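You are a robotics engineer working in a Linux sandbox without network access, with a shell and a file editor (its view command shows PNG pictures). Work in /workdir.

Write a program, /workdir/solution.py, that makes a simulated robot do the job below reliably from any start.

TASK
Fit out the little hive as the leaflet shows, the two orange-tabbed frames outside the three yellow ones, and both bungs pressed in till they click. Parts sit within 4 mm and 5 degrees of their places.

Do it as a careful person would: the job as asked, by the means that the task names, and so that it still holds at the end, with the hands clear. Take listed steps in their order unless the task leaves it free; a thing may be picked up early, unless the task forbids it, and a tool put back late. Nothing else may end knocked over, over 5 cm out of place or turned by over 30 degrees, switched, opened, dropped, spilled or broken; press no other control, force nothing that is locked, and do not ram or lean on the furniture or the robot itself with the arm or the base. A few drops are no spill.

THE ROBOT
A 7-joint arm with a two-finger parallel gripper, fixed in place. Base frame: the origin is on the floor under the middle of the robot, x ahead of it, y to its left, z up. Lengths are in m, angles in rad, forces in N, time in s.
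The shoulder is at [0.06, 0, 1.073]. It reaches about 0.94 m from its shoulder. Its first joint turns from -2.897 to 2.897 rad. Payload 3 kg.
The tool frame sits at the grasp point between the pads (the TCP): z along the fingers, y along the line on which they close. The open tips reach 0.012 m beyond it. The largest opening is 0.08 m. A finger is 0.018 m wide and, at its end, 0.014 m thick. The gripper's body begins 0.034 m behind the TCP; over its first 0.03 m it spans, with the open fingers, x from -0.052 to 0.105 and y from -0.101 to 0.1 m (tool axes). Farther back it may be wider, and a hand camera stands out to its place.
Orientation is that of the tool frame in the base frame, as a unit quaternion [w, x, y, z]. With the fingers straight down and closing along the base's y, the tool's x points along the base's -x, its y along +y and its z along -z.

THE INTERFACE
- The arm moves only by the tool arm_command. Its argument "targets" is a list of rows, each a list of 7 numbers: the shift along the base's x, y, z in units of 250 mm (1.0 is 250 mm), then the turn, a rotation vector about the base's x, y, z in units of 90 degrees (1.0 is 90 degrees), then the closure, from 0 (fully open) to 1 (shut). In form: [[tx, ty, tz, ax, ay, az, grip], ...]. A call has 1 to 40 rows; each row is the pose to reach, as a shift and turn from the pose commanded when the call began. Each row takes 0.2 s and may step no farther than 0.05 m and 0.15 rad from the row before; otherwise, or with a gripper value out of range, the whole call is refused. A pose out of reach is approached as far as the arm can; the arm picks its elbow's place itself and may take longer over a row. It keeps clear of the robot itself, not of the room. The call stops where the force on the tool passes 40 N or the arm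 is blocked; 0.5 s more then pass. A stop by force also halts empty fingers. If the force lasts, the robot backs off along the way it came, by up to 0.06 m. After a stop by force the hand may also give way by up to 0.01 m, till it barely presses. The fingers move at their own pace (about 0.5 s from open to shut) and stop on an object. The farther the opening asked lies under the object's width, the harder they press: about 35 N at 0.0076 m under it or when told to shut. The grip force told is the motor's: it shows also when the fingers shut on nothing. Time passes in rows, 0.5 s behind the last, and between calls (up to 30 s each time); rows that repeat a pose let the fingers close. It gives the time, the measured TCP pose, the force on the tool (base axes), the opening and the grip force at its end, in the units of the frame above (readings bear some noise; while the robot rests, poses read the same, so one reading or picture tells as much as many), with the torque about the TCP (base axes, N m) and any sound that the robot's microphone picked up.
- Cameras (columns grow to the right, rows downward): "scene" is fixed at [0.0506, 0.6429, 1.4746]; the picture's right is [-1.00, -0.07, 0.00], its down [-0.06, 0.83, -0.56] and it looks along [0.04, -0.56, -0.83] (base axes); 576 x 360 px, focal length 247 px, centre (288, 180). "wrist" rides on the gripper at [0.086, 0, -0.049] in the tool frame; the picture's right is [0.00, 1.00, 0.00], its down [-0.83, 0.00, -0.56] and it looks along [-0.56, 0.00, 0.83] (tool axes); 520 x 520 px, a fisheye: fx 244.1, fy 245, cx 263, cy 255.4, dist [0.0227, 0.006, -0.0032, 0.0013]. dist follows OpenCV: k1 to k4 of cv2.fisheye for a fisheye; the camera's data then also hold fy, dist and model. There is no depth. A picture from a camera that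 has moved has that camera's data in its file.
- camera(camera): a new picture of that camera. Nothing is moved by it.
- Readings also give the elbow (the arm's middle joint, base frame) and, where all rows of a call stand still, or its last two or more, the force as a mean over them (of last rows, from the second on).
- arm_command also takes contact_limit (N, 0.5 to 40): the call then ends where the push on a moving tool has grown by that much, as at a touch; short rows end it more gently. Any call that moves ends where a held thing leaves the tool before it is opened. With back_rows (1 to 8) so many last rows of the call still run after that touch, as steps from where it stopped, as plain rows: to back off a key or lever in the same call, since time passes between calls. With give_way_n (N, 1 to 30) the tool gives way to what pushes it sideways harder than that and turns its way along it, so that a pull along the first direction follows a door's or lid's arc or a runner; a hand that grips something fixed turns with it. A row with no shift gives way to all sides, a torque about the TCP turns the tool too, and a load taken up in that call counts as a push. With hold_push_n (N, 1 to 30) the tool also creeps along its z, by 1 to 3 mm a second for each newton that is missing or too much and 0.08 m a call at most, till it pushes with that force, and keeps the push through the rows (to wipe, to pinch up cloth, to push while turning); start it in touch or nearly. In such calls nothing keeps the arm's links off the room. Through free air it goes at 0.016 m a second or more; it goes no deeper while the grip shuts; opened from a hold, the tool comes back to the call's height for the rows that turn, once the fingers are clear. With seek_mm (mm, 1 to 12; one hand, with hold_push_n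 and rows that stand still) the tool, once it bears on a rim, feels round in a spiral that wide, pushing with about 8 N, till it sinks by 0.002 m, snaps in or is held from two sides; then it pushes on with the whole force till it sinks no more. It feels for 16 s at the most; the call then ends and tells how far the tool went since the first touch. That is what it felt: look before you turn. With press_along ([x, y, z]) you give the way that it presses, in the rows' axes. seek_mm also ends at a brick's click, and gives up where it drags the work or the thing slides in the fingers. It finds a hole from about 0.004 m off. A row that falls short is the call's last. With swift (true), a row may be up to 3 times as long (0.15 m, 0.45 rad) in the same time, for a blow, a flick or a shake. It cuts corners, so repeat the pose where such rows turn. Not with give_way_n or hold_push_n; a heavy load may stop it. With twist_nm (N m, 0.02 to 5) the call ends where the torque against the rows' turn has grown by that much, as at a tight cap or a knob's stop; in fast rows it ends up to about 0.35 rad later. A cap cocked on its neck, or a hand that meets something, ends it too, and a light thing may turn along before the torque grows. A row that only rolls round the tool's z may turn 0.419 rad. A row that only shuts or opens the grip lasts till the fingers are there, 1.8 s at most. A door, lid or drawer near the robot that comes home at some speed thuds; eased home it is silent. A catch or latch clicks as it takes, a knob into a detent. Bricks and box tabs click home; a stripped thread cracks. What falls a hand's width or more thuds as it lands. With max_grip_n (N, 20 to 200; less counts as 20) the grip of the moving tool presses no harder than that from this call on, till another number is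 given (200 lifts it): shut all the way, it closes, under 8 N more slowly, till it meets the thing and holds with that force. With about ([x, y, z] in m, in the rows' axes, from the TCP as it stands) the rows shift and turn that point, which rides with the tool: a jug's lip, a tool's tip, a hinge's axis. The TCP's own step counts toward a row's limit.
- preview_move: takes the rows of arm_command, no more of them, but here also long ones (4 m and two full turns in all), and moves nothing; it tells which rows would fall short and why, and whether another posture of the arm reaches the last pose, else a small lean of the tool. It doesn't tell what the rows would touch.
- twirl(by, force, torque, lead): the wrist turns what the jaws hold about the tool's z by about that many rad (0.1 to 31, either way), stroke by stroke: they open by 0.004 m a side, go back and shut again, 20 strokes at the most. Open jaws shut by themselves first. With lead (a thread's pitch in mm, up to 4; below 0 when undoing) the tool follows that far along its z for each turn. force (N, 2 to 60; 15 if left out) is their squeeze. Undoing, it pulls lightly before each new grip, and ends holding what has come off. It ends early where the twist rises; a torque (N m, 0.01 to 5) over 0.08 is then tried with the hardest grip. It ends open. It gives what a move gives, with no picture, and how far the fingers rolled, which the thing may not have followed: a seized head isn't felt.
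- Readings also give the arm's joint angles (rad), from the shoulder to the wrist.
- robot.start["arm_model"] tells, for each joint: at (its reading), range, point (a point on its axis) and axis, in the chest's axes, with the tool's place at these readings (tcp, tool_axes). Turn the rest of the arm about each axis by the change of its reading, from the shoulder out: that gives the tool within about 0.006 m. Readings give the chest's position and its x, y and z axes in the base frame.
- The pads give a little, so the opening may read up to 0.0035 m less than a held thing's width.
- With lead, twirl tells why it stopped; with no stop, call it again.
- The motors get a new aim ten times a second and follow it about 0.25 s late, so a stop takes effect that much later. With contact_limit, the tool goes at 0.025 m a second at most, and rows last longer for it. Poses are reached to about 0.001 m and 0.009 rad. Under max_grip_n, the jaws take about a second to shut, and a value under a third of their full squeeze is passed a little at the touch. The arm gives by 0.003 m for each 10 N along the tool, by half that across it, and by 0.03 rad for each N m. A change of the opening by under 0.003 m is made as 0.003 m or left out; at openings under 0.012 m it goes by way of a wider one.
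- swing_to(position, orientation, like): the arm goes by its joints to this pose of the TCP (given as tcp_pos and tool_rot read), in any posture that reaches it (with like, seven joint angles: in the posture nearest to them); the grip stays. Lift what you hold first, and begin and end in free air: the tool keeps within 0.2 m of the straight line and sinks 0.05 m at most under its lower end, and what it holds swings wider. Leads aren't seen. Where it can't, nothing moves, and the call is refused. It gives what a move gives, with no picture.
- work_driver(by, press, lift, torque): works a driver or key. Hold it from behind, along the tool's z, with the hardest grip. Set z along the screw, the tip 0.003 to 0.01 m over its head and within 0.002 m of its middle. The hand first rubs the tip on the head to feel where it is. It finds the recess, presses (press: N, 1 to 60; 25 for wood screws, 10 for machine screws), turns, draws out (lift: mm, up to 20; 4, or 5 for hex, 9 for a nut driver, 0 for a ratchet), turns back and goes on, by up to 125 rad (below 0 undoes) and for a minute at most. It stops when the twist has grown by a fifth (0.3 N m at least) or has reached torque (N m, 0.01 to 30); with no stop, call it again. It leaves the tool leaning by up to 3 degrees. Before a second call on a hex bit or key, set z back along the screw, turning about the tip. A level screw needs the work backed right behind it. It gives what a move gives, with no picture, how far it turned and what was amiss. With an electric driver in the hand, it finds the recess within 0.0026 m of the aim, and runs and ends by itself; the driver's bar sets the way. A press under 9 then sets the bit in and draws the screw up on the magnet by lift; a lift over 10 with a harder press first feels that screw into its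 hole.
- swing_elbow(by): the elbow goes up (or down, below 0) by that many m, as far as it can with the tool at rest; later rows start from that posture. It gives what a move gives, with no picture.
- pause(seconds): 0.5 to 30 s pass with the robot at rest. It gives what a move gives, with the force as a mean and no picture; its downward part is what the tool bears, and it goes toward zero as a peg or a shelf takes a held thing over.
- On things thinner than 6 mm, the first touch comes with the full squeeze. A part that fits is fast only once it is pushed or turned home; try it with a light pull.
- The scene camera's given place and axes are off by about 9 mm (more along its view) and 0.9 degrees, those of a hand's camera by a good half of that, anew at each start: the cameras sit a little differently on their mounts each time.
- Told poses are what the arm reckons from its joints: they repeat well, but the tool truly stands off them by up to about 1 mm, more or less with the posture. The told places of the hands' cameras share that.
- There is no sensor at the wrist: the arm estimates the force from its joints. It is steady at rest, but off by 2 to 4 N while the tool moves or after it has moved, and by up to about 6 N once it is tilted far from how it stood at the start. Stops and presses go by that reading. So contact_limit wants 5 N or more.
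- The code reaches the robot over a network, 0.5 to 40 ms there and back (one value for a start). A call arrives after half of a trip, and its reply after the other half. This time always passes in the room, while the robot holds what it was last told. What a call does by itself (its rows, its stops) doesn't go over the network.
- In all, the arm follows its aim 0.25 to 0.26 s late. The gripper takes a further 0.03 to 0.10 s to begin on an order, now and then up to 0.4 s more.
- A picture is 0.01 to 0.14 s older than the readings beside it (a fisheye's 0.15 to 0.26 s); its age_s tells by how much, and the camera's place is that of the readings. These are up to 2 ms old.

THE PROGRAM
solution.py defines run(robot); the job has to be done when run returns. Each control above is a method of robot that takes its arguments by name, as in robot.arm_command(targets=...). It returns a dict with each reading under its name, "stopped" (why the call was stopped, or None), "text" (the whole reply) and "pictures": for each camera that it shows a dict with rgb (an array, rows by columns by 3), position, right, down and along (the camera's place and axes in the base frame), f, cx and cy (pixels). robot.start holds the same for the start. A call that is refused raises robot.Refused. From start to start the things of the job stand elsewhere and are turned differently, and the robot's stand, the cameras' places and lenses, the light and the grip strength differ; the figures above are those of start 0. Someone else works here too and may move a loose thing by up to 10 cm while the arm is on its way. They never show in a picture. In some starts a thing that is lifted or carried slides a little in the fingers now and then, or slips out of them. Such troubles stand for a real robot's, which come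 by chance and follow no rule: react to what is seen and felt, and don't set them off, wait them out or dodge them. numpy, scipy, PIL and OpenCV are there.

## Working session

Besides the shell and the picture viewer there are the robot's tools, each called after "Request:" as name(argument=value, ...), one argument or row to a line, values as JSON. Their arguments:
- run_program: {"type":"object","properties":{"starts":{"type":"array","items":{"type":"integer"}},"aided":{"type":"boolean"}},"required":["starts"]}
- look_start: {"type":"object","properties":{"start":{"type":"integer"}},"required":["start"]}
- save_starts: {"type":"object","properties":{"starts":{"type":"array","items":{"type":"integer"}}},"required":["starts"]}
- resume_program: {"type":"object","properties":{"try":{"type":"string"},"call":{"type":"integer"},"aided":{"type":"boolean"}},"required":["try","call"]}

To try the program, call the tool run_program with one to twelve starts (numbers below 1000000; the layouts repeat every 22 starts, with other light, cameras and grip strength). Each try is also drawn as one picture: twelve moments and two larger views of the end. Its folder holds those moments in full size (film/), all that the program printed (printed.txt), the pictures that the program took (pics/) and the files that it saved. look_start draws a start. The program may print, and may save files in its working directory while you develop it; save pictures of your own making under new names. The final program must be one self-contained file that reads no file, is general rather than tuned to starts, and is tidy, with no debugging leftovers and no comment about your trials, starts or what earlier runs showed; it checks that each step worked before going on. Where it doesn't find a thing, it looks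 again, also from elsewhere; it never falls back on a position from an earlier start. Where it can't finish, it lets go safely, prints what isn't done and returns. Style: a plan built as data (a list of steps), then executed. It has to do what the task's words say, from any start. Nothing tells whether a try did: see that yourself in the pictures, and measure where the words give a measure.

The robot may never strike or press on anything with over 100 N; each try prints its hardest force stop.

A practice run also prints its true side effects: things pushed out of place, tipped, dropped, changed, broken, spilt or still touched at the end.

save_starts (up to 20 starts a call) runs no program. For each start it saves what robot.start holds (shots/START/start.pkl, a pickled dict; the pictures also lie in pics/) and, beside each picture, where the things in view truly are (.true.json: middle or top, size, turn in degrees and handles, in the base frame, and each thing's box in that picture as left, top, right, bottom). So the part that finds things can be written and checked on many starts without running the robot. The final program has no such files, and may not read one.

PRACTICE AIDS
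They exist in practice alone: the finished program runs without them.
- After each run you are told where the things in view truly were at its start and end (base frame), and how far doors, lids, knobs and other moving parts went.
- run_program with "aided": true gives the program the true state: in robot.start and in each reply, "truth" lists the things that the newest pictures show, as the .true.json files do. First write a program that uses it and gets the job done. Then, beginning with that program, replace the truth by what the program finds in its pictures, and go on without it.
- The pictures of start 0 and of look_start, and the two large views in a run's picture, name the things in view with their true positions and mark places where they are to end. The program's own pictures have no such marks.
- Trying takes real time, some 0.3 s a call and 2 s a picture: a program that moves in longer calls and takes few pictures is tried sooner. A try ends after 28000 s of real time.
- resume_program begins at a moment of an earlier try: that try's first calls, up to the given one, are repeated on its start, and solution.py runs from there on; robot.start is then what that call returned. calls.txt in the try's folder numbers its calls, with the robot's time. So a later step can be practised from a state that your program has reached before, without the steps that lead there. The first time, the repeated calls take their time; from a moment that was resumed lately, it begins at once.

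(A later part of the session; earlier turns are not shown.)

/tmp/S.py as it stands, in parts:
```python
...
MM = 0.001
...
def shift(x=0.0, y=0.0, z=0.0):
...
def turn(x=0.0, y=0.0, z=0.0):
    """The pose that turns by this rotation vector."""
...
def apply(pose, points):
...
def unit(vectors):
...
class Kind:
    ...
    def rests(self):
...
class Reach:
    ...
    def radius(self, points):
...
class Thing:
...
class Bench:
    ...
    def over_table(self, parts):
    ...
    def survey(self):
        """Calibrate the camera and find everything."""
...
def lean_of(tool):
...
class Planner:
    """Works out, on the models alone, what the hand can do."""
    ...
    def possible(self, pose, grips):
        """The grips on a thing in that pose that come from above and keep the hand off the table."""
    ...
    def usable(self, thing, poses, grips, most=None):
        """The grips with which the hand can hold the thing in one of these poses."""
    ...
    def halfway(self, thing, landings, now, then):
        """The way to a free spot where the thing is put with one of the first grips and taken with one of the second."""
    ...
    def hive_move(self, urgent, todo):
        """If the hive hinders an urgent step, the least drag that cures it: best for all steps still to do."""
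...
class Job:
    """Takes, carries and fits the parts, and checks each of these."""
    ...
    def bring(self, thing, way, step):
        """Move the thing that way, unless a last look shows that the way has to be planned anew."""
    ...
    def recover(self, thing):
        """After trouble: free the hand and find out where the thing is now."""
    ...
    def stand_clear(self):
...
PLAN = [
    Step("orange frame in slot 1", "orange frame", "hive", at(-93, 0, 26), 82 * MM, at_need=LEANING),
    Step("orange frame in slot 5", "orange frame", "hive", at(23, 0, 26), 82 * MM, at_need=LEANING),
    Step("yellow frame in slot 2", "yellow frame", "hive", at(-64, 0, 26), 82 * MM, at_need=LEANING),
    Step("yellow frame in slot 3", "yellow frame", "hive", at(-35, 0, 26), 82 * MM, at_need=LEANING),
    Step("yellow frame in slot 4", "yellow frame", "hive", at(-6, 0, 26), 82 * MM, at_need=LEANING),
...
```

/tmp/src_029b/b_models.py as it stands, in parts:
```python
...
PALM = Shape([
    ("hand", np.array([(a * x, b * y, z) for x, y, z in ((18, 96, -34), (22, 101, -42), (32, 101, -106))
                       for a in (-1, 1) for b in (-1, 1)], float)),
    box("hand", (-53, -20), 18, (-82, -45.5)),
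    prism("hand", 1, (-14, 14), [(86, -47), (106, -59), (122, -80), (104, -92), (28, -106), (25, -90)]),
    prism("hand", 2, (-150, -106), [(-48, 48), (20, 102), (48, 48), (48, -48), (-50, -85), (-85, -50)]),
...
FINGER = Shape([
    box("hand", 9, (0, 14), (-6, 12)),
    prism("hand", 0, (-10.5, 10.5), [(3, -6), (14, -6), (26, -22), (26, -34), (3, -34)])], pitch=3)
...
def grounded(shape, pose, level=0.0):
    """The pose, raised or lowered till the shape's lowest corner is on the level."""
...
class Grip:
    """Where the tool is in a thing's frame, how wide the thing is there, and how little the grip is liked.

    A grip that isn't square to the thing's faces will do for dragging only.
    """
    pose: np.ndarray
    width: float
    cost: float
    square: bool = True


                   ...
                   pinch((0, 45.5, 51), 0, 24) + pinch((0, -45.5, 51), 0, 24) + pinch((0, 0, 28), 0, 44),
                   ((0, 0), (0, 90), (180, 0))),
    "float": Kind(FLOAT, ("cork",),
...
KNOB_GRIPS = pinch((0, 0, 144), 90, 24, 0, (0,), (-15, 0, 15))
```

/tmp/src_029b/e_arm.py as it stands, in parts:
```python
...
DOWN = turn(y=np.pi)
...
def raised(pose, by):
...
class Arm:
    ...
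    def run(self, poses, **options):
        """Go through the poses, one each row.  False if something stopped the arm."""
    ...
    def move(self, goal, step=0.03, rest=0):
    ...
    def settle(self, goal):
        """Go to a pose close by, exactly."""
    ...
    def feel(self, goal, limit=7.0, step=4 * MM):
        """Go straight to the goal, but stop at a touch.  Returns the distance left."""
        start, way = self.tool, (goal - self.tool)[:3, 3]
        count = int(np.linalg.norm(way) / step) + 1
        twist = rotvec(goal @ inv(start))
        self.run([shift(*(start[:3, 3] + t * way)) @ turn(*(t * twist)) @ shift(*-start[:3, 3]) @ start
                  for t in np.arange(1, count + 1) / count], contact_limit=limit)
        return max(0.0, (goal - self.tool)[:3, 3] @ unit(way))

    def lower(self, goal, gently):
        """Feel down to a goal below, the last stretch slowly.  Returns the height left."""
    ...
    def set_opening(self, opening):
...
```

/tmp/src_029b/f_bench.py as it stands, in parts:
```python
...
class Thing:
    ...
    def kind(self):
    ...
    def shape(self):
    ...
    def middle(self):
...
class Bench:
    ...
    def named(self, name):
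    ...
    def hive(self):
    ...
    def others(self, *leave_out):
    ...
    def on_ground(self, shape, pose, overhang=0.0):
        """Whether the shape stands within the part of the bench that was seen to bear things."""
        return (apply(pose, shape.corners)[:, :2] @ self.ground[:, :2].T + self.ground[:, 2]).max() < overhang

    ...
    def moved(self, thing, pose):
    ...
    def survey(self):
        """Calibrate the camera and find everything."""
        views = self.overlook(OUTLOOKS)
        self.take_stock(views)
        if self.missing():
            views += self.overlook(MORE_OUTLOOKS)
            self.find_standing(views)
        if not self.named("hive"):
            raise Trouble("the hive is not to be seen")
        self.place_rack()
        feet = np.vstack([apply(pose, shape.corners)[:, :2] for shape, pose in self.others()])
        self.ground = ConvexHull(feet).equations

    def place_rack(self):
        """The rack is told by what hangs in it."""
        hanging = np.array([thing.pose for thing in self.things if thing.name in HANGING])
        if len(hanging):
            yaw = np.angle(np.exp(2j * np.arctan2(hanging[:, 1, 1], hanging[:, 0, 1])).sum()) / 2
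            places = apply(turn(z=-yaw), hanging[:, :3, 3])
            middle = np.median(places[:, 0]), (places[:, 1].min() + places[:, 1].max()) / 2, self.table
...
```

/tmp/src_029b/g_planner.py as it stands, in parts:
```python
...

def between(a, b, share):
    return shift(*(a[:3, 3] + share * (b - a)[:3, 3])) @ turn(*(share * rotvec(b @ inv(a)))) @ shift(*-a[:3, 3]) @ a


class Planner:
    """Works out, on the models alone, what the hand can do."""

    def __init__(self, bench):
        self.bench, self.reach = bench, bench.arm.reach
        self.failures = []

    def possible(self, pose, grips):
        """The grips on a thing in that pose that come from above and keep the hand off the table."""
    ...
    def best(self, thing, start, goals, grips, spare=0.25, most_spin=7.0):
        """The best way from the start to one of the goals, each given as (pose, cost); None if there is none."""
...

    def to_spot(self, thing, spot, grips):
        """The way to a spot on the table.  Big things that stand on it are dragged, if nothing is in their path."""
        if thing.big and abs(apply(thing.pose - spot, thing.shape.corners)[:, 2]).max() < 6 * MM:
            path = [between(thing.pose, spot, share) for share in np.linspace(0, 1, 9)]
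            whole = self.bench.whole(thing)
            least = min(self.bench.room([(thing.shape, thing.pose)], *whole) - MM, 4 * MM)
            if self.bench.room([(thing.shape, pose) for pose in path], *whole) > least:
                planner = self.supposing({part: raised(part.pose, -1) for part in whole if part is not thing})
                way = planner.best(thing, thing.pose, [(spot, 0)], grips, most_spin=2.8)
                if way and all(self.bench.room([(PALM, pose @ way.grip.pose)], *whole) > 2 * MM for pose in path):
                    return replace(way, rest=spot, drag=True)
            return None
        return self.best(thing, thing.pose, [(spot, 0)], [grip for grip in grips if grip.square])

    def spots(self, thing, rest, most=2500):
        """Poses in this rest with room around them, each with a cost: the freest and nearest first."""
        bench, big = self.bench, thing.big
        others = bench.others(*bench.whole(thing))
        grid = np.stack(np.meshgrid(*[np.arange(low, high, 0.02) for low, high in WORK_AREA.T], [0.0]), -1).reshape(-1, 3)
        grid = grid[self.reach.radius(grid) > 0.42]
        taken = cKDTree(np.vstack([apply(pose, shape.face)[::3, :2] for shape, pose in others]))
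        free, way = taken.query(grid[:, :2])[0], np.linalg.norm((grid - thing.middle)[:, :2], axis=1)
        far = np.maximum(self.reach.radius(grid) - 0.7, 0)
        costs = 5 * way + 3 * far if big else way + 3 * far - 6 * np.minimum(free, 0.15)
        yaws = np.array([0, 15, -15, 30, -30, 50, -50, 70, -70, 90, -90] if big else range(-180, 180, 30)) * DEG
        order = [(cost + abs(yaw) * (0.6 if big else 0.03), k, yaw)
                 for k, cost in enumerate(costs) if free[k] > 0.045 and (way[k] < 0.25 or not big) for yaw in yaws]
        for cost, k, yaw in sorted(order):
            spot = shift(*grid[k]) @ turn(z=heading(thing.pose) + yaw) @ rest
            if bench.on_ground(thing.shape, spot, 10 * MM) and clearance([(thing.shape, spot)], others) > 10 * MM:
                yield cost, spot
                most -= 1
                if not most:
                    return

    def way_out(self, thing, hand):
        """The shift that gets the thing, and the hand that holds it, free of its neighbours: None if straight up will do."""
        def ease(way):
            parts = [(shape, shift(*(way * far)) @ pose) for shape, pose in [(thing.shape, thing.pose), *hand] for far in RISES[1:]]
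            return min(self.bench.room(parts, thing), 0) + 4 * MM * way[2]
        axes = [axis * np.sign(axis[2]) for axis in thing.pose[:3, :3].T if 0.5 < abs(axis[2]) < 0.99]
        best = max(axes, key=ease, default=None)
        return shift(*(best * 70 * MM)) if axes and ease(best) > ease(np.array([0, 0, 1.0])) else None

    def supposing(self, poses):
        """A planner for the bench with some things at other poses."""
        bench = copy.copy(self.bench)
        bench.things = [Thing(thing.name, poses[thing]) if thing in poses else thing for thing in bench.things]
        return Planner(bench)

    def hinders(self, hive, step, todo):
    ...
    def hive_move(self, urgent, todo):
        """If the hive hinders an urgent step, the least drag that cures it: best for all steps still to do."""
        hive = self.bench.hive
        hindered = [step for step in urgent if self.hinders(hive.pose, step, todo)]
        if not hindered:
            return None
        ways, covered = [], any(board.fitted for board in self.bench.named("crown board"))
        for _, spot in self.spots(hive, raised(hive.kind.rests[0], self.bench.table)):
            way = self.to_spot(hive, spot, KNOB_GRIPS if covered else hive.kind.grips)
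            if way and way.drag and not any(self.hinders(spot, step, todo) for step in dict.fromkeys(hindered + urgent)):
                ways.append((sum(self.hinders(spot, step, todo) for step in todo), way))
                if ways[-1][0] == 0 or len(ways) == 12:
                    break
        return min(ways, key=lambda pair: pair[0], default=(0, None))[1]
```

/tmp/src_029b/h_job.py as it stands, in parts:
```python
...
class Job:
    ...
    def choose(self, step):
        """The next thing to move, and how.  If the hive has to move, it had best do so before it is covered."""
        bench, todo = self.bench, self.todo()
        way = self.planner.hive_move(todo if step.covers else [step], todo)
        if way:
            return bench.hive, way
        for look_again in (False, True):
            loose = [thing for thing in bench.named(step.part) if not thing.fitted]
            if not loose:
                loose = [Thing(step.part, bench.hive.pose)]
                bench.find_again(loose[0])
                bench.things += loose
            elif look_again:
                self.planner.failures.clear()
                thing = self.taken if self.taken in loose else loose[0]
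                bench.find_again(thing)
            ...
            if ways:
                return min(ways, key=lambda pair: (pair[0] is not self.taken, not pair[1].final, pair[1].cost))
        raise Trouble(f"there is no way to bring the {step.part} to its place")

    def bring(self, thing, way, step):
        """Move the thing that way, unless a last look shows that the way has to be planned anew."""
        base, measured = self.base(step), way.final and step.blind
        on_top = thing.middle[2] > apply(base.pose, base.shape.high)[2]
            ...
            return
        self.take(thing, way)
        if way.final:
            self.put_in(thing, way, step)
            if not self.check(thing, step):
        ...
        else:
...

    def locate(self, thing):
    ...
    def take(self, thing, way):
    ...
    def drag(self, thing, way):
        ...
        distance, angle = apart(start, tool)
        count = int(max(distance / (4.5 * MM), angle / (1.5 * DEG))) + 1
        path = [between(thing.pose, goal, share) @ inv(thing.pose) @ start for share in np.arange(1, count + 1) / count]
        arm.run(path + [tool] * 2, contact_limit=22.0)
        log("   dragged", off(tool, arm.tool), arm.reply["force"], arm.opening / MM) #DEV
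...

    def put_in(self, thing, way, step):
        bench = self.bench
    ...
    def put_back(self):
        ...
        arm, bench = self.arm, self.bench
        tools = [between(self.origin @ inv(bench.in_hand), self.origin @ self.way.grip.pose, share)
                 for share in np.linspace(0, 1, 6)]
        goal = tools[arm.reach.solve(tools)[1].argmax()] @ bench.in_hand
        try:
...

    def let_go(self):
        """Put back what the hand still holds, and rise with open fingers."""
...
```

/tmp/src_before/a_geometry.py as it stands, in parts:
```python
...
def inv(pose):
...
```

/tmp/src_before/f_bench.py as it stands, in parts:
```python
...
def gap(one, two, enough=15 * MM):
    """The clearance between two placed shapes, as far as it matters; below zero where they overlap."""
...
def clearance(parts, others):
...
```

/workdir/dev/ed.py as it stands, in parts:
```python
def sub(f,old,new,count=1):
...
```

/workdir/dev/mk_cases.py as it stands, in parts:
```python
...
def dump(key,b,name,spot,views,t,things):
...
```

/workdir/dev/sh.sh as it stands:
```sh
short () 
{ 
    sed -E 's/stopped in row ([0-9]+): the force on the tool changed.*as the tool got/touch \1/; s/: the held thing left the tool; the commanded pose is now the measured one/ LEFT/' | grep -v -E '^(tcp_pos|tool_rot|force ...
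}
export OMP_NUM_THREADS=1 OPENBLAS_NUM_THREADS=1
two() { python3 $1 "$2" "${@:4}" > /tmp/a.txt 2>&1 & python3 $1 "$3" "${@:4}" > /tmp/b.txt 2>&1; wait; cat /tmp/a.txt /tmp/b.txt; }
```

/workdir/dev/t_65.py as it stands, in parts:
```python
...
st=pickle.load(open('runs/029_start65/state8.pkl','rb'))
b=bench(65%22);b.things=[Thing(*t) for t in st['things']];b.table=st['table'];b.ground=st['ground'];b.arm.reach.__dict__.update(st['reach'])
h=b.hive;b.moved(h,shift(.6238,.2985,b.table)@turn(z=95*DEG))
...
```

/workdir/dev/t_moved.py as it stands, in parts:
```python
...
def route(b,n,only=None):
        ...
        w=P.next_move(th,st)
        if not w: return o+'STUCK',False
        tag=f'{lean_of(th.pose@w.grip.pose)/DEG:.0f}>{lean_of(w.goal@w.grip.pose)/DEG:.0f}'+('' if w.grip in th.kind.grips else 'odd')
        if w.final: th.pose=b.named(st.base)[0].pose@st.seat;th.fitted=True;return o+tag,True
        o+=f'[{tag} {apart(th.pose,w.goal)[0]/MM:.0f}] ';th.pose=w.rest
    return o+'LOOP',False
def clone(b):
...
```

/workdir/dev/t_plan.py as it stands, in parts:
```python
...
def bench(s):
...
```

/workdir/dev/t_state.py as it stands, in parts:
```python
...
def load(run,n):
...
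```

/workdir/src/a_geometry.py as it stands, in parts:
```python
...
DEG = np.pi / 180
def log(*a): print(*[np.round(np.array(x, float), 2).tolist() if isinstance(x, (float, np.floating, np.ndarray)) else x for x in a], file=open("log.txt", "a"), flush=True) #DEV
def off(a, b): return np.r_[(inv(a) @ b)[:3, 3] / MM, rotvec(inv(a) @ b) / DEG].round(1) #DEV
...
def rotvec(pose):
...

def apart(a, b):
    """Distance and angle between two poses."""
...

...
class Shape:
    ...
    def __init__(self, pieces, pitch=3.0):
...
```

View /workdir/dev/m.png

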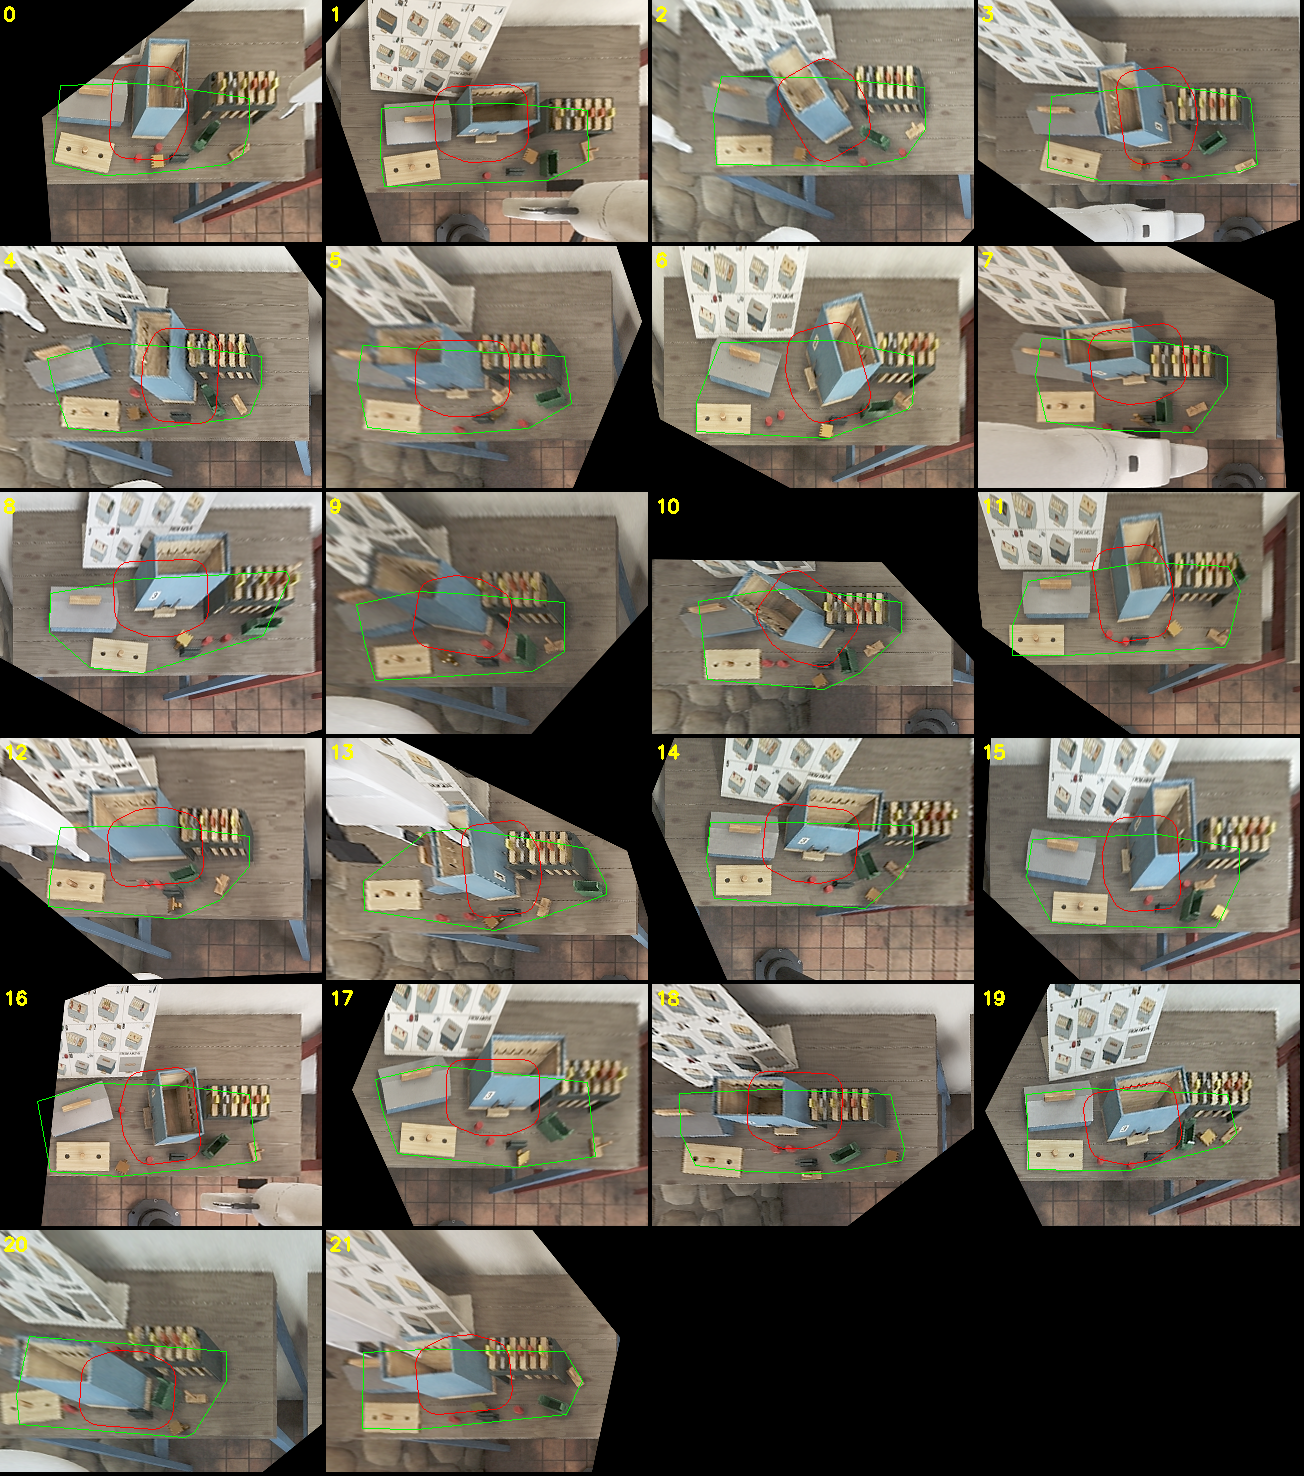

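```bash
cd /workdir; source dev/sh.sh; cat > /tmp/e.py <<'E'
import sys;sys.path.insert(0,'/workdir/dev')
from ed import *
sub('f_bench.py','''        self.place_rack()
        feet = np.vstack([apply(pose, shape.corners)[:, :2] for shape, pose in self.others()])
        self.ground = ConvexHull(feet).equations
''','''        self.place_rack()
        self.stake_out()

    def stake_out(self):
        """The bench bears things between those that stand on it, and a little behind them, well within reach."""
        reach = self.arm.reach
        feet = np.vstack([apply(pose, shape.corners) for shape, pose in self.others()])
        outward = np.clip(0.8 - reach.radius(feet), 0, 60 * MM)[:, None] * unit((feet - reach.shoulder)[:, :2])
        self.ground = ConvexHull(np.vstack([feet[:, :2], feet[:, :2] + outward * (feet[:, :1] > self.hive.middle[0])])).equations
''')
sub('f_bench.py','"""Whether the shape stands within the part of the bench that was seen to bear things."""','"""Whether the shape stands within the part of the bench that bears things."""')
E
python3 /tmp/e.py
sed -i 's/^    b.ground=ConvexHull.*$/    b.stake_out()/' dev/t_plan.py
sed -i "s/b.ground=st\['ground'\];//" dev/t_65.py
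cat > dev/t_drop.py <<'E'
"""drop each part in a random rest near where it stood, or on its way to the hive; is there a route?"""
import sys;sys.path.insert(0,'/workdir/dev')
from t_moved import *
seed=int(sys.argv[2]) if len(sys.argv)>2 else 0
for s in eval(sys.argv[1]):
    b=bench(s);rng=np.random.default_rng(s+100*seed)
    for n,st in enumerate(PLAN[:12]):
        w=Planner(b).hive_move(PLAN[n:] if st.covers else PLAN[n:n+1],PLAN[n:])
        if w: b.moved(b.hive,w.rest)
        th=[t for t in b.named(st.part) if not t.fitted][0]
        for rep in range({6:2,7:2,8:3,10:1,11:1}.get(n,0)):
            for _ in range(300):
                a=rng.uniform(0,7);p=th.middle+rng.uniform(0,.6)*(b.hive.middle-th.middle)*(rng.random()<.5)+rng.uniform(0,.08)*np.array([np.cos(a),np.sin(a),0])
                k=rng.integers(len(th.kind.rests));T=shift(*p[:2],b.table)@turn(z=rng.uniform(0,7))@th.kind.rests[k]
                if clearance([(th.shape,T)],b.others(th))>1*MM and b.on_ground(th.shape,T,30*MM): break
            bb=clone(b);t=bb.things[b.things.index(th)];t.pose=T;t1=time.time()
            g,near=min((gap((th.shape,T),(x.shape,x.pose),.08),x.name) for x in b.things if x is not th)
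            keep=clone(bb);o,ok=route(bb,n,t)
            print(f'{s:2d} {st.part:8s} rest {k} gap {g/MM:2.0f} {near:12s} {o} ({time.time()-t1:.0f}s)',flush=True)
            if not ok: pickle.dump(([(x.name,x.pose,x.fitted) for x in keep.things],n,b.things.index(th)),open(f'/tmp/stuck_{s}_{n}_{seed}{rep}.pkl','wb'))
        th.pose=b.named(st.base)[0].pose@st.seat;th.fitted=True
E
python3 dev/t_65.py | tail -1; mkdir -p /tmp/oldstuck; mv /tmp/stuck_*.pkl /tmp/oldstuck/; cat dev/v_stuck.py; (two dev/t_drop.py 'range(0,22,2)' 'range(1,22,2)' 1 > /tmp/drop1.txt) ; grep -c . /tmp/drop1.txt; grep -E "STUCK|LOOP|Error" /tmp/drop1.txt
```

```text
('HIVE 40mm 0deg [59>52odd 276] 56>3', True)
import sys;sys.path.insert(0,'/workdir/dev')
from t_moved import *
from plan_lay import draw
ims=[]
for f in sorted(glob.glob('/tmp/stuck_*.pkl')):
    s=int(f.split('_')[1]);things,n,k=pickle.load(open(f,'rb'));b=bench(s);b.things=[Thing(*t) for t in things];th=b.things[k]
    P=Planner(b);u=P.usable(th,[th.pose],th.kind.all_grips)
    print(f,th.name,th.middle.round(3),'r',round(b.arm.reach.radius(th.middle),3),len(u),[round(lean_of(th.pose@g.pose)/DEG) for g in u[:10]])
    ims.append(draw(b.others(),f[11:-4]+th.name))
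grid(ims,4)
Still running in the background as job /tmp/bash_jobs.1000/bbe775cf4739 (pid 21104).
```

```bash
cat /tmp/a.txt /tmp/b.txt | wc -l; cat /tmp/a.txt /tmp/b.txt | grep -E "STUCK|LOOP|Error"; tail -qn1 /tmp/a.txt /tmp/b.txt; cat /tmp/a.txt /tmp/b.txt | grep HIVE
```

```text
82
 0 feeder   rest 2 gap 13 rack         [3>3odd 39] [3>3odd 57] [0>0 45] [0>0 80] [0>0 80] [0>0 80] LOOP (255s)
 0 feeder   rest 2 gap 18 rack         [0>0 49] [0>0 20] [0>0 20] [0>0 20] [0>0 20] [0>0 20] LOOP (225s)
 2 feeder   rest 2 gap 27 rack         [15>15 34] [15>15 0] [0>0 45] [0>0 45] [0>0 45] [0>0 45] LOOP (399s)
 2 float    rest 2 gap 22 rack         STUCK (2s)
 1 feeder   rest 2 gap  3 gate         STUCK (12s)
 1 feeder   rest 2 gap  5 gate         [1>1odd 92] [0>0 0] [0>0 0] [0>0 0] [0>0 0] [0>0 0] LOOP (301s)
 1 bung     rest 3 gap  5 rack         STUCK (7s)
 3 feeder   rest 2 gap 31 bung         STUCK (3s)
 5 feeder   rest 2 gap 10 rack         STUCK (3s)
 7 float    rest 2 gap 27 rack         STUCK (3s)
 7 float    rest 2 gap 21 rack         STUCK (3s)
 7 gate     rest 1 gap 22 hive         STUCK (18s)
 9 feeder   rest 2 gap  3 bung         [15>15 49] [0>0 0] [0>0 0] [0>0 0] [0>0 0] [0>0 0] LOOP (170s)
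11 feeder   rest 2 gap 10 rack         STUCK (2s)
13 feeder   rest 2 gap 10 rack         [6>6odd 662] [0>0 0] [0>0 28] [0>0 0] [0>0 0] [0>0 0] LOOP (173s)
13 float    rest 2 gap 31 rack         STUCK (3s)
 2 bung     rest 3 gap 15 holder       [55>35odd 122] [30>12 9] 39>10 (11s)
15 feeder   rest 0 gap 14 gate         0>0 (0s)
 0 bung     rest 1 gap 15 hive         HIVE 10mm 0deg [14>14 242] 39>10 (9s)
 5 float    rest 2 gap  3 gate         HIVE 48mm 0deg [24>55odd 198] 0>0 (19s)
13 float    rest 0 gap  2 rack         HIVE 51mm 0deg 0>0 (6s)
```

```bash
cd /workdir; kill -- -$(cat /tmp/bash_jobs.1000/bbe775cf4739/pid); source dev/sh.sh; cat /tmp/a.txt /tmp/b.txt | grep -E "STUCK|LOOP|Error" | tail -n +17; timeout 500 python3 dev/v_stuck.py
```

```text
/tmp/stuck_0_6_10.pkl feeder [0.63  0.035 0.766] r 0.571 41 [4, 7, 2, 26, 2, 3, 1, 24, 3, 15]
/tmp/stuck_0_6_11.pkl feeder [0.613 0.048 0.766] r 0.555 29 [0, 0, 15, 4, 7, 2, 2, 3, 1, 3]
/tmp/stuck_11_6_10.pkl feeder [0.815 0.047 0.766] r 0.757 0 []
/tmp/stuck_13_6_11.pkl feeder [ 0.6   -0.215  0.766] r 0.581 84 [16, 47, 42, 4, 27, 32, 42, 25, 41, 6]
/tmp/stuck_13_7_10.pkl float [ 0.57  -0.092  0.753] r 0.518 0 []
/tmp/stuck_1_11_10.pkl bung [0.69  0.045 0.752] r 0.632 0 []
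/tmp/stuck_1_6_10.pkl feeder [ 0.581 -0.037  0.766] r 0.523 0 []
/tmp/stuck_1_6_11.pkl feeder [ 0.551 -0.013  0.766] r 0.491 34 [16, 4, 4, 9, 12, 1, 4, 21, 24, 16]
/tmp/stuck_2_6_11.pkl feeder [ 0.654 -0.082  0.766] r 0.6 63 [15, 15, 4, 7, 2, 26, 2, 3, 1, 24]
/tmp/stuck_2_7_11.pkl float [ 0.71  -0.179  0.753] r 0.674 0 []
/tmp/stuck_3_6_11.pkl feeder [ 0.615 -0.109  0.766] r 0.565 0 []
/tmp/stuck_5_6_11.pkl feeder [ 0.609 -0.022  0.766] r 0.549 0 []
/tmp/stuck_7_7_10.pkl float [0.588 0.059 0.753] r 0.531 0 []
/tmp/stuck_7_7_11.pkl float [ 0.611 -0.037  0.753] r 0.552 0 []
/tmp/stuck_7_8_10.pkl gate [0.597 0.191 0.749] r 0.57 0 []
/tmp/stuck_9_6_11.pkl feeder [0.554 0.055 0.766] r 0.497 57 [15, 15, 4, 7, 26, 3, 50, 51, 24, 25]
```

View /workdir/dev/m.png

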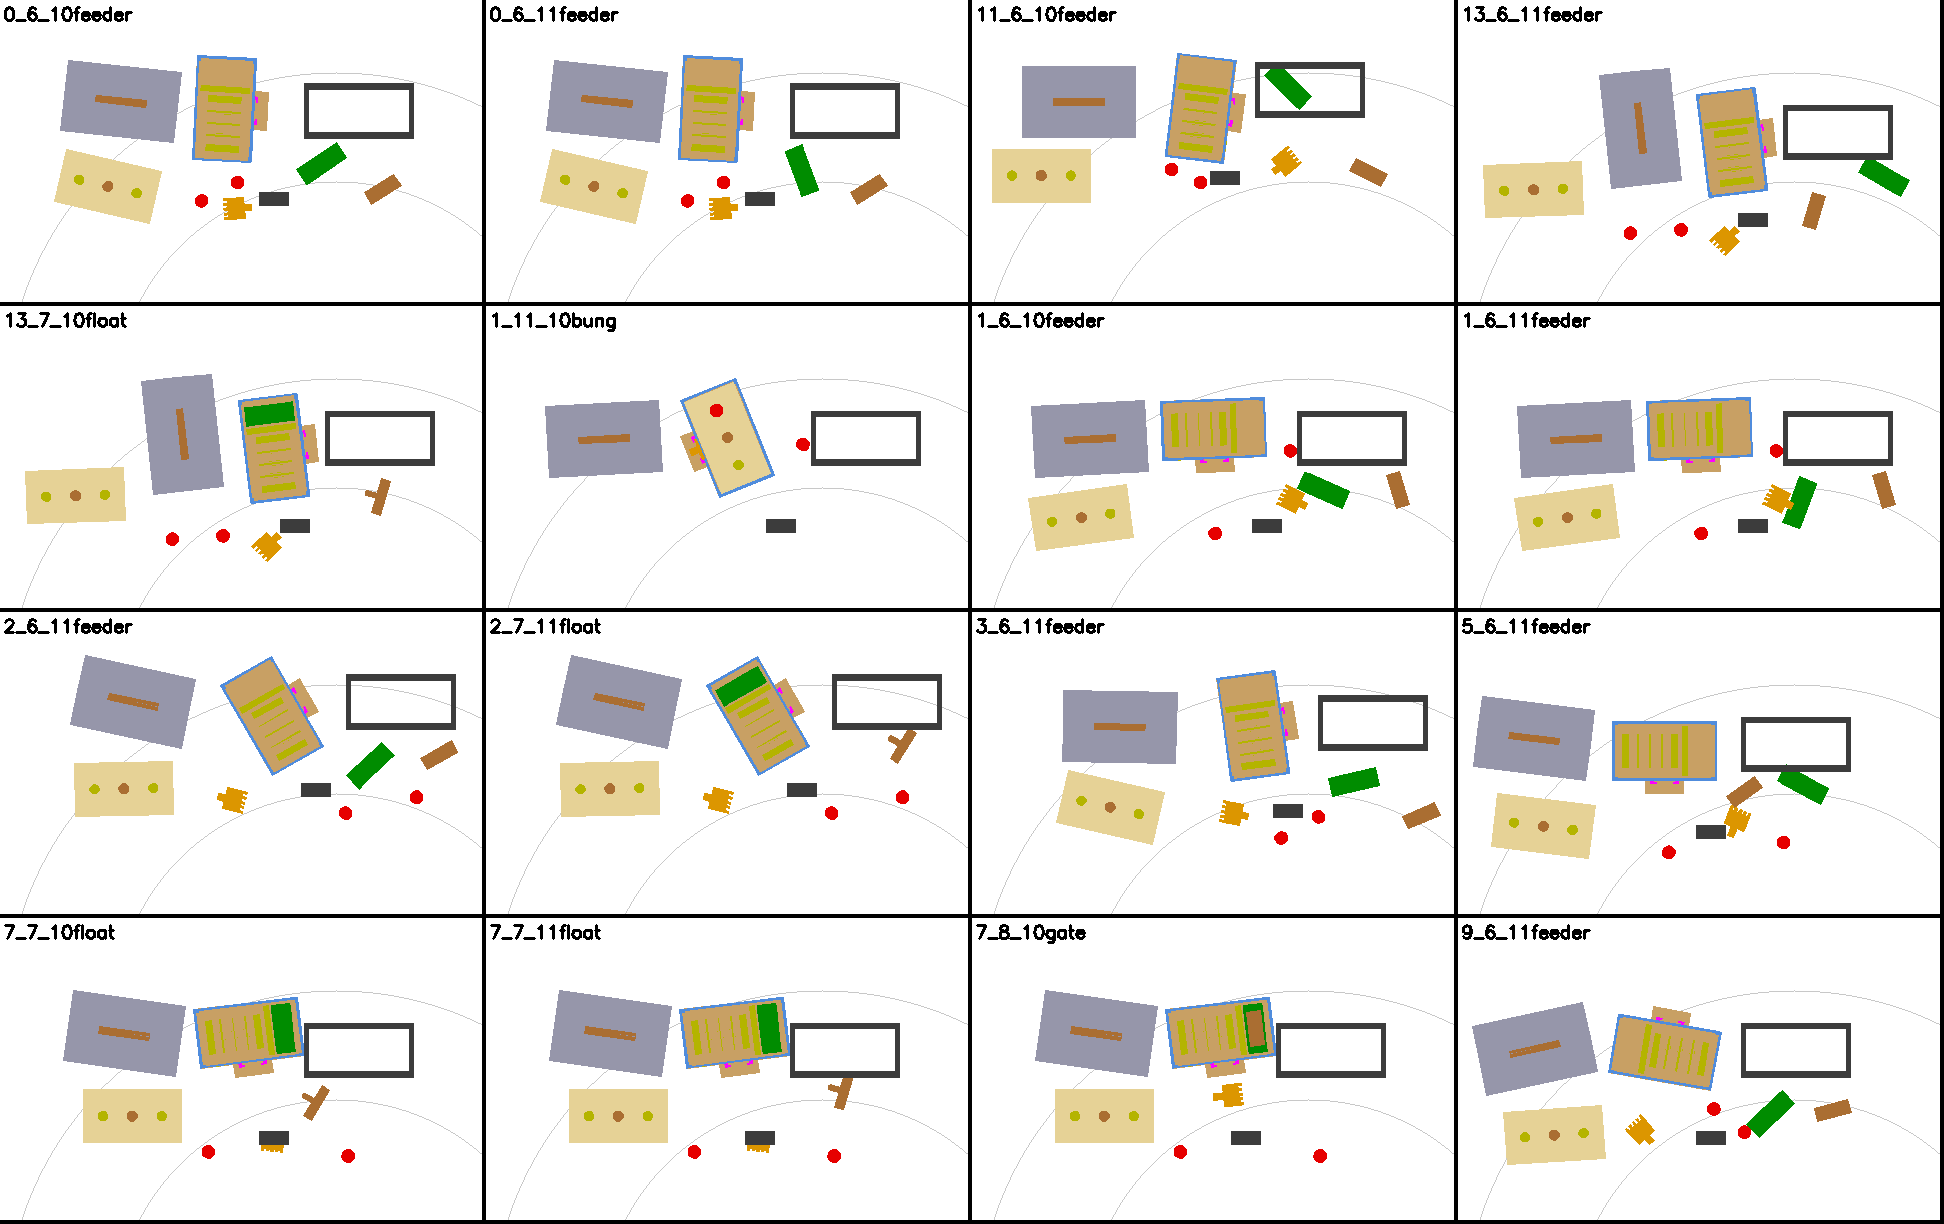

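```bash
cd /workdir; source dev/sh.sh; cat > /tmp/e.py <<'E'
import sys;sys.path.insert(0,'/workdir/dev')
from ed import *
sub('b_models.py','''                   ((0, 0), (0, 90), (180, 0))),''','''                   ((0, 0), (0, 90))),''')
sub('b_models.py','''    A grip that isn't square to the thing's faces will do for dragging only.
''','''    A grip that isn't square to the thing's faces will do for dragging only.  With no width, it presses on the top.
''')
sub('g_planner.py','''    def way_out(self, thing, hand):''','''    def presses(self, thing):
        """The places and leans in which the shut fingers bear on the thing's top: the nearer to its middle the better."""
        shape, back = thing.shape, inv(thing.pose)
        points = apply(thing.pose, shape.face)
        highest = [points[near, 2].max() for near in cKDTree(points[:, :2]).query_ball_point(points[:, :2], 12 * MM)]
        tops = points[points[:, 2] > np.array(highest) - 1.5 * MM]
        tops = tops[np.unique(np.round(tops[:, :2] / (15 * MM)), axis=0, return_index=True)[1]]
        hands = [grounded(FINGER, turn(z=yaw * DEG) @ turn(y=lean * DEG) @ DOWN @ shift(z=-FINGER.high[2]), 2 * MM)
                 for yaw in range(0, 360, 20) for lean in (0, -20, 20, -40, 40)]
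        return [Grip(back @ shift(*top) @ hand, 0.0, np.linalg.norm((top - thing.middle)[:2]) / 0.04, square=False)
                for top in tops for hand in hands]

    def coaxing(self, thing):
        """The way to draw a small thing toward more room with the fingers pressed on it, for want of a grip."""
        bench = self.bench
        if thing.big or bench.over_table([(thing.shape, thing.pose)]) > 20 * MM:
            return None
        tall = np.vstack([apply(pose, shape.face) for shape, pose in bench.others(thing)])
        tall = cKDTree(tall[tall[:, 2] > bench.table + 40 * MM, :2])

        def merit(pose):
            corners = apply(pose, thing.shape.corners)
            room = np.minimum(tall.query(corners[:, :2])[0], 0.1).mean()
            return room - 0.5 * max(abs(self.reach.radius(corners.mean(0)) - 0.6) - 0.1, 0)

        spots = [shift(far * np.cos(angle), far * np.sin(angle)) @ thing.pose
                 for far in (0.025, 0.045, 0.07) for angle in np.arange(18) * 20 * DEG]
        spots = [spot for spot in spots if bench.on_ground(thing.shape, spot, 10 * MM) and self.slides(thing, spot)]
        presses = self.presses(thing)
        ways = (self.to_spot(thing, spot, presses) for spot in sorted(spots, key=merit, reverse=True)[:6])
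        return next(filter(None, ways), None)

    def way_out(self, thing, hand):''')
between('g_planner.py','    def to_spot(self','    def spots(self','''    def slides(self, thing, spot):
        """Whether nothing is in the thing's path along the table to that spot."""
        whole = self.bench.whole(thing)
        least = min(self.bench.room([(thing.shape, thing.pose)], *whole) - MM, 4 * MM)
        return self.bench.room([(thing.shape, pose) for pose in poses_between(thing.pose, spot, 9)], *whole) > least

    def dragging(self, thing, spot, grips):
        """The way to drag the thing to a spot."""
        whole = self.bench.whole(thing)
        planner = self.supposing({part: raised(part.pose, -1) for part in whole if part is not thing})
        way = planner.best(thing, thing.pose, [(spot, 0)], grips, most_spin=2.8) if self.slides(thing, spot) else None
        if way and self.bench.room([(PALM, pose @ way.grip.pose) for pose in poses_between(thing.pose, spot, 9)],
                                   *whole) > 2 * MM:
            return replace(way, rest=spot, drag=True)
        return None

    def to_spot(self, thing, spot, grips):
        """The way to a spot on the table.  Big things that stand on it are dragged."""
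        if thing.big and abs(apply(thing.pose - spot, thing.shape.corners)[:, 2]).max() < 6 * MM:
            return self.dragging(thing, spot, grips)
        return self.best(thing, thing.pose, [(spot, 0)], [grip for grip in grips if grip.square])

''')
sub('g_planner.py','ways = (self.to_spot(thing, spot, presses)','ways = (self.dragging(thing, spot, presses)')
sub('g_planner.py','''        return Planner(bench)
''','''        return Planner(bench, self.failures)
''')
sub('g_planner.py','''    def __init__(self, bench):
        self.bench, self.reach = bench, bench.arm.reach
        self.failures = []
''','''    def __init__(self, bench, failures=()):
        self.bench, self.reach = bench, bench.arm.reach
        self.failures = list(failures)
''')
sub('g_planner.py','''            way = self.to_spot(hive, spot, KNOB_GRIPS if covered else hive.kind.grips)
            if way and way.drag and not''','''            way = self.dragging(hive, spot, KNOB_GRIPS if covered else hive.kind.grips)
            if way and not''')
between('g_planner.py','def between(a, b, share)','class Planner','')
sub('a_geometry.py','''def apart(a, b):''','''def poses_between(a, b, count):
    """So many poses on the straight way from one to the other, both ends included."""
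    way, twist = (b - a)[:3, 3], rotvec(b @ inv(a))
    return [shift(*(a[:3, 3] + t * way)) @ turn(*(t * twist)) @ shift(*-a[:3, 3]) @ a for t in np.linspace(0, 1, count)]


def apart(a, b):''')
sub('e_arm.py','''        start, way = self.tool, (goal - self.tool)[:3, 3]
        count = int(np.linalg.norm(way) / step) + 1
        twist = rotvec(goal @ inv(start))
        self.run([shift(*(start[:3, 3] + t * way)) @ turn(*(t * twist)) @ shift(*-start[:3, 3]) @ start
                  for t in np.arange(1, count + 1) / count], contact_limit=limit)
''','''        way = (goal - self.tool)[:3, 3]
        self.run(poses_between(self.tool, goal, int(np.linalg.norm(way) / step) + 2)[1:], contact_limit=limit)
''')
sub('h_job.py','''        count = int(max(distance / (4.5 * MM), angle / (1.5 * DEG))) + 1
        path = [between(thing.pose, goal, share) @ inv(thing.pose) @ start for share in np.arange(1, count + 1) / count]
''','''        count = int(max(distance / (4.5 * MM), angle / (1.5 * DEG))) + 2
        path = [pose @ inv(thing.pose) @ start for pose in poses_between(thing.pose, goal, count)[1:]]
''')
sub('h_job.py','''        tools = [between(self.origin @ inv(bench.in_hand), self.origin @ self.way.grip.pose, share)
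                 for share in np.linspace(0, 1, 6)]
''','''        tools = poses_between(self.origin @ inv(bench.in_hand), self.origin @ self.way.grip.pose, 6)
''')
sub('h_job.py','''                return min(ways, key=lambda pair: (pair[0] is not self.taken, not pair[1].final, pair[1].cost))
''','''                return min(ways, key=lambda pair: (pair[0] is not self.taken, not pair[1].final, pair[1].cost))
        for thing in loose:
            way = self.planner.coaxing(thing)
            if way:
                return thing, way
''')
sub('h_job.py','''        self.take(thing, way)
        if way.final:
''','''        if not way.grip.width:
            return self.coax(thing, way)
        self.take(thing, way)
        if way.final:
''')
sub('h_job.py','''    def put_in(self, thing, way, step):''','''    def coax(self, thing, way):
        """Press the shut fingers on the thing, and draw it along."""
        arm, tool = self.arm, thing.pose @ way.grip.pose
        arm.set_opening(0.0)
        arm.settle(raised(tool, arm.tool[2, 3] - tool[2, 3]))
        left = arm.lower(raised(tool, -12 * MM), 25 * MM)
        log("   coax touch", left / MM, arm.reply["force"]) #DEV
        if left < 16 * MM:
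            arm.feel(way.goal @ inv(thing.pose) @ arm.tool, 18.0)
            log("   coaxed", off(way.goal @ way.grip.pose, arm.tool), arm.reply["force"]) #DEV
        arm.move(raised(arm.tool, 25 * MM), 0.01)
        self.let_go()
        self.bench.moved(thing, way.goal)
        self.locate(thing)

    def put_in(self, thing, way, step):''')
E
python3 /tmp/e.py; grep -n "between(" src/*.py | grep -v poses_between
cat > dev/t_coax.py <<'E'
import sys;sys.path.insert(0,'/workdir/dev')
from t_moved import *
for f in sorted(glob.glob('/tmp/stuck_*.pkl'))[int(sys.argv[1])::2]:
    s=int(f.split('_')[1]);things,n,k=pickle.load(open(f,'rb'));b=bench(s);b.things=[Thing(*t) for t in things];th=b.things[k]
    if th.name=='feeder' and len(sys.argv)<3: continue
    t0=time.time();print(f,th.name,route(b,n,th),round(time.time()-t0),flush=True)
E
python3 - <<'E'
s=open('/workdir/dev/t_moved.py').read()
s=s.replace("        if not w: return o+'STUCK',False\n","        if not w:\n            t0=time.time();w=P.coaxing(th)\n            if not w: return o+'STUCK',False\n            o+=f'COAX({time.time()-t0:.0f}s)'\n")
open('/workdir/dev/t_moved.py','w').write(s)
E
two dev/t_coax.py 0 1; cat dev/x_slip.py dev/build.py
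```

```text
/tmp/stuck_13_7_10.pkl float ('COAX(0s)[0>0odd 45] [20>7odd 91] [45>45 23] 0>0', True) 12
/tmp/stuck_7_7_10.pkl float ('COAX(0s)[0>0odd 70] [11>30 39] [30>60 53] 0>0', True) 14
/tmp/stuck_7_8_10.pkl gate ('COAX(0s)[0>0odd 70] [1>1 58] 56>2', True) 24
/tmp/stuck_1_11_10.pkl bung ('STUCK', False) 11
/tmp/stuck_2_7_11.pkl float ('COAX(0s)[0>0odd 70] [20>7odd 142] [30>30 23] 15>15', True) 9
/tmp/stuck_7_7_11.pkl float ('COAX(0s)[0>0odd 70] [20>7odd 24] [45>45 28] 0>0', True) 14
import random
DROPS = 3
_carry = Job.carry_over
def _carry2(j, goal):
    b, arm = j.bench, j.arm
    if not hasattr(j, "drops"):
        j.rnd = random.Random(int(abs(b.hive.pose[0, 3]) * 1e7))
        j.drops = set(j.rnd.sample(POOL, DROPS))
    n = PLAN.index(j.todo()[0])
    if n in j.drops and apart(b.held.pose, goal)[0] > .03 and np.linalg.norm(arm.tool[:3, 3] - (j.origin @ j.way.grip.pose)[:3, 3]) < .01:
        j.drops.remove(n)
        tool = b.above(raised(goal @ inv(b.in_hand), .02))
        got = []; real = arm.run; arm.run = lambda poses, **o: got.append(poses) or True
        arm.travel(tool, b.level(), b.outline(), 0.03); arm.run = real
        poses = got[0]; cut = j.rnd.randint(int(.2 * len(poses)), len(poses) - 1)
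        if cut > 30:
            if not arm.run(poses[:cut - 20]): raise Trouble(arm.reply["stopped"])
            poses, cut = poses[cut - 20:], 20
        rows = [[*((p - arm.tool)[:3, 3] / 0.25), *(rotvec(p @ inv(arm.tool)) / (np.pi / 2)), 1 if i < cut else 1 - (j.way.grip.width + .010) / .08] for i, p in enumerate(poses[:min(cut + 2, len(poses))] + [poses[min(cut + 1, len(poses) - 1)]] * 3)]
        arm._note(arm.robot.arm_command(targets=np.round(rows, 5).tolist()))
        arm.move(raised(arm.tool, .03))
        arm.set_opening(0.0)
        log("  FORCED DROP", cut, len(poses), arm.opening / MM)
        raise Trouble("forced drop")
    return _carry(j, goal)
Job.carry_over = _carry2
_do = Job.do
def _do2(j, step):
    try: _do(j, step)
    except Trouble as t:
        print("GAVE UP", step.words, t); log("GAVE UP", t)
        j.let_go()
        j.plan = [s for s in j.plan if s is not step and s.base != step.part]
        j.bad = getattr(j, "bad", 0) + 1
        if j.bad > 1: raise
Job.do = _do2
POOL = [0, 1, 2, 3, 4, 5, 6, 9, 12]
ATTEMPTS = 8
import glob,sys
src=''.join(open(f).read() for f in sorted(glob.glob('/workdir/src/*.py')))
if 'final' in sys.argv: src=''.join(l for l in src.splitlines(True) if not l.rstrip().endswith('#DEV'))
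for a in sys.argv[1:]:
    if a.endswith('.py'): src+='\n\n'+open(a).read()
open('/workdir/solution.py','w').write(src.rstrip()+'\n')
compile(src,'solution.py','exec');print(len(src.splitlines()),'lines')
```

```bash
cd /workdir; cat > dev/x_coax.py <<'E'
def run(robot):
    job = Job(robot, PLAN); b = job.bench; P = job.planner
    b.survey()
    odd = int(abs(b.hive.pose[0, 3]) * 1e7) % 2
    for name, rest, step in (("float", 2, 7), ("bung", 1, 10), ("bung", 2, 10), ("gate", 1, 8), ("feeder", 1, 6)):
        thing = b.named(name)[-1]
        try:
            for k in range(2):
                if k:
                    L = [(raised(r, b.table), raised(t, b.table), c) for r, t, c in thing.kind.landings if np.allclose(r[2], thing.kind.rests[rest][2], atol=.01)]
                    now = P.usable(thing, [thing.pose], thing.kind.all_grips)
                    way = P.halfway(thing, L, now, thing.kind.all_grips) if P.possible(L[0][0], thing.kind.all_grips) else None
                    if not way: print(name, "no landing"); continue
                    job.bring(thing, way, PLAN[step])
                way = P.coaxing(thing)
                if not way: print(name, "no coax"); continue
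                a = thing.middle; t0 = np.arccos(thing.pose[2, 2].clip(-1, 1)) / DEG; want = apply(way.goal, thing.shape.middle) - a
                job.bring(thing, way, PLAN[step])
                print(name, "tilt", round(t0), "->", round(np.arccos(thing.pose[2, 2].clip(-1, 1)) / DEG), "want", (want / MM).round(), "got", ((thing.middle - a) / MM).round(), "lean", round(lean_of(way.goal @ way.grip.pose) / DEG))
        except Trouble as t:
            print(name, "trouble", t); job.recover(thing)
    job.stand_clear()
E
python3 dev/build.py dev/x_coax.py
```

```text
2270 lines
```

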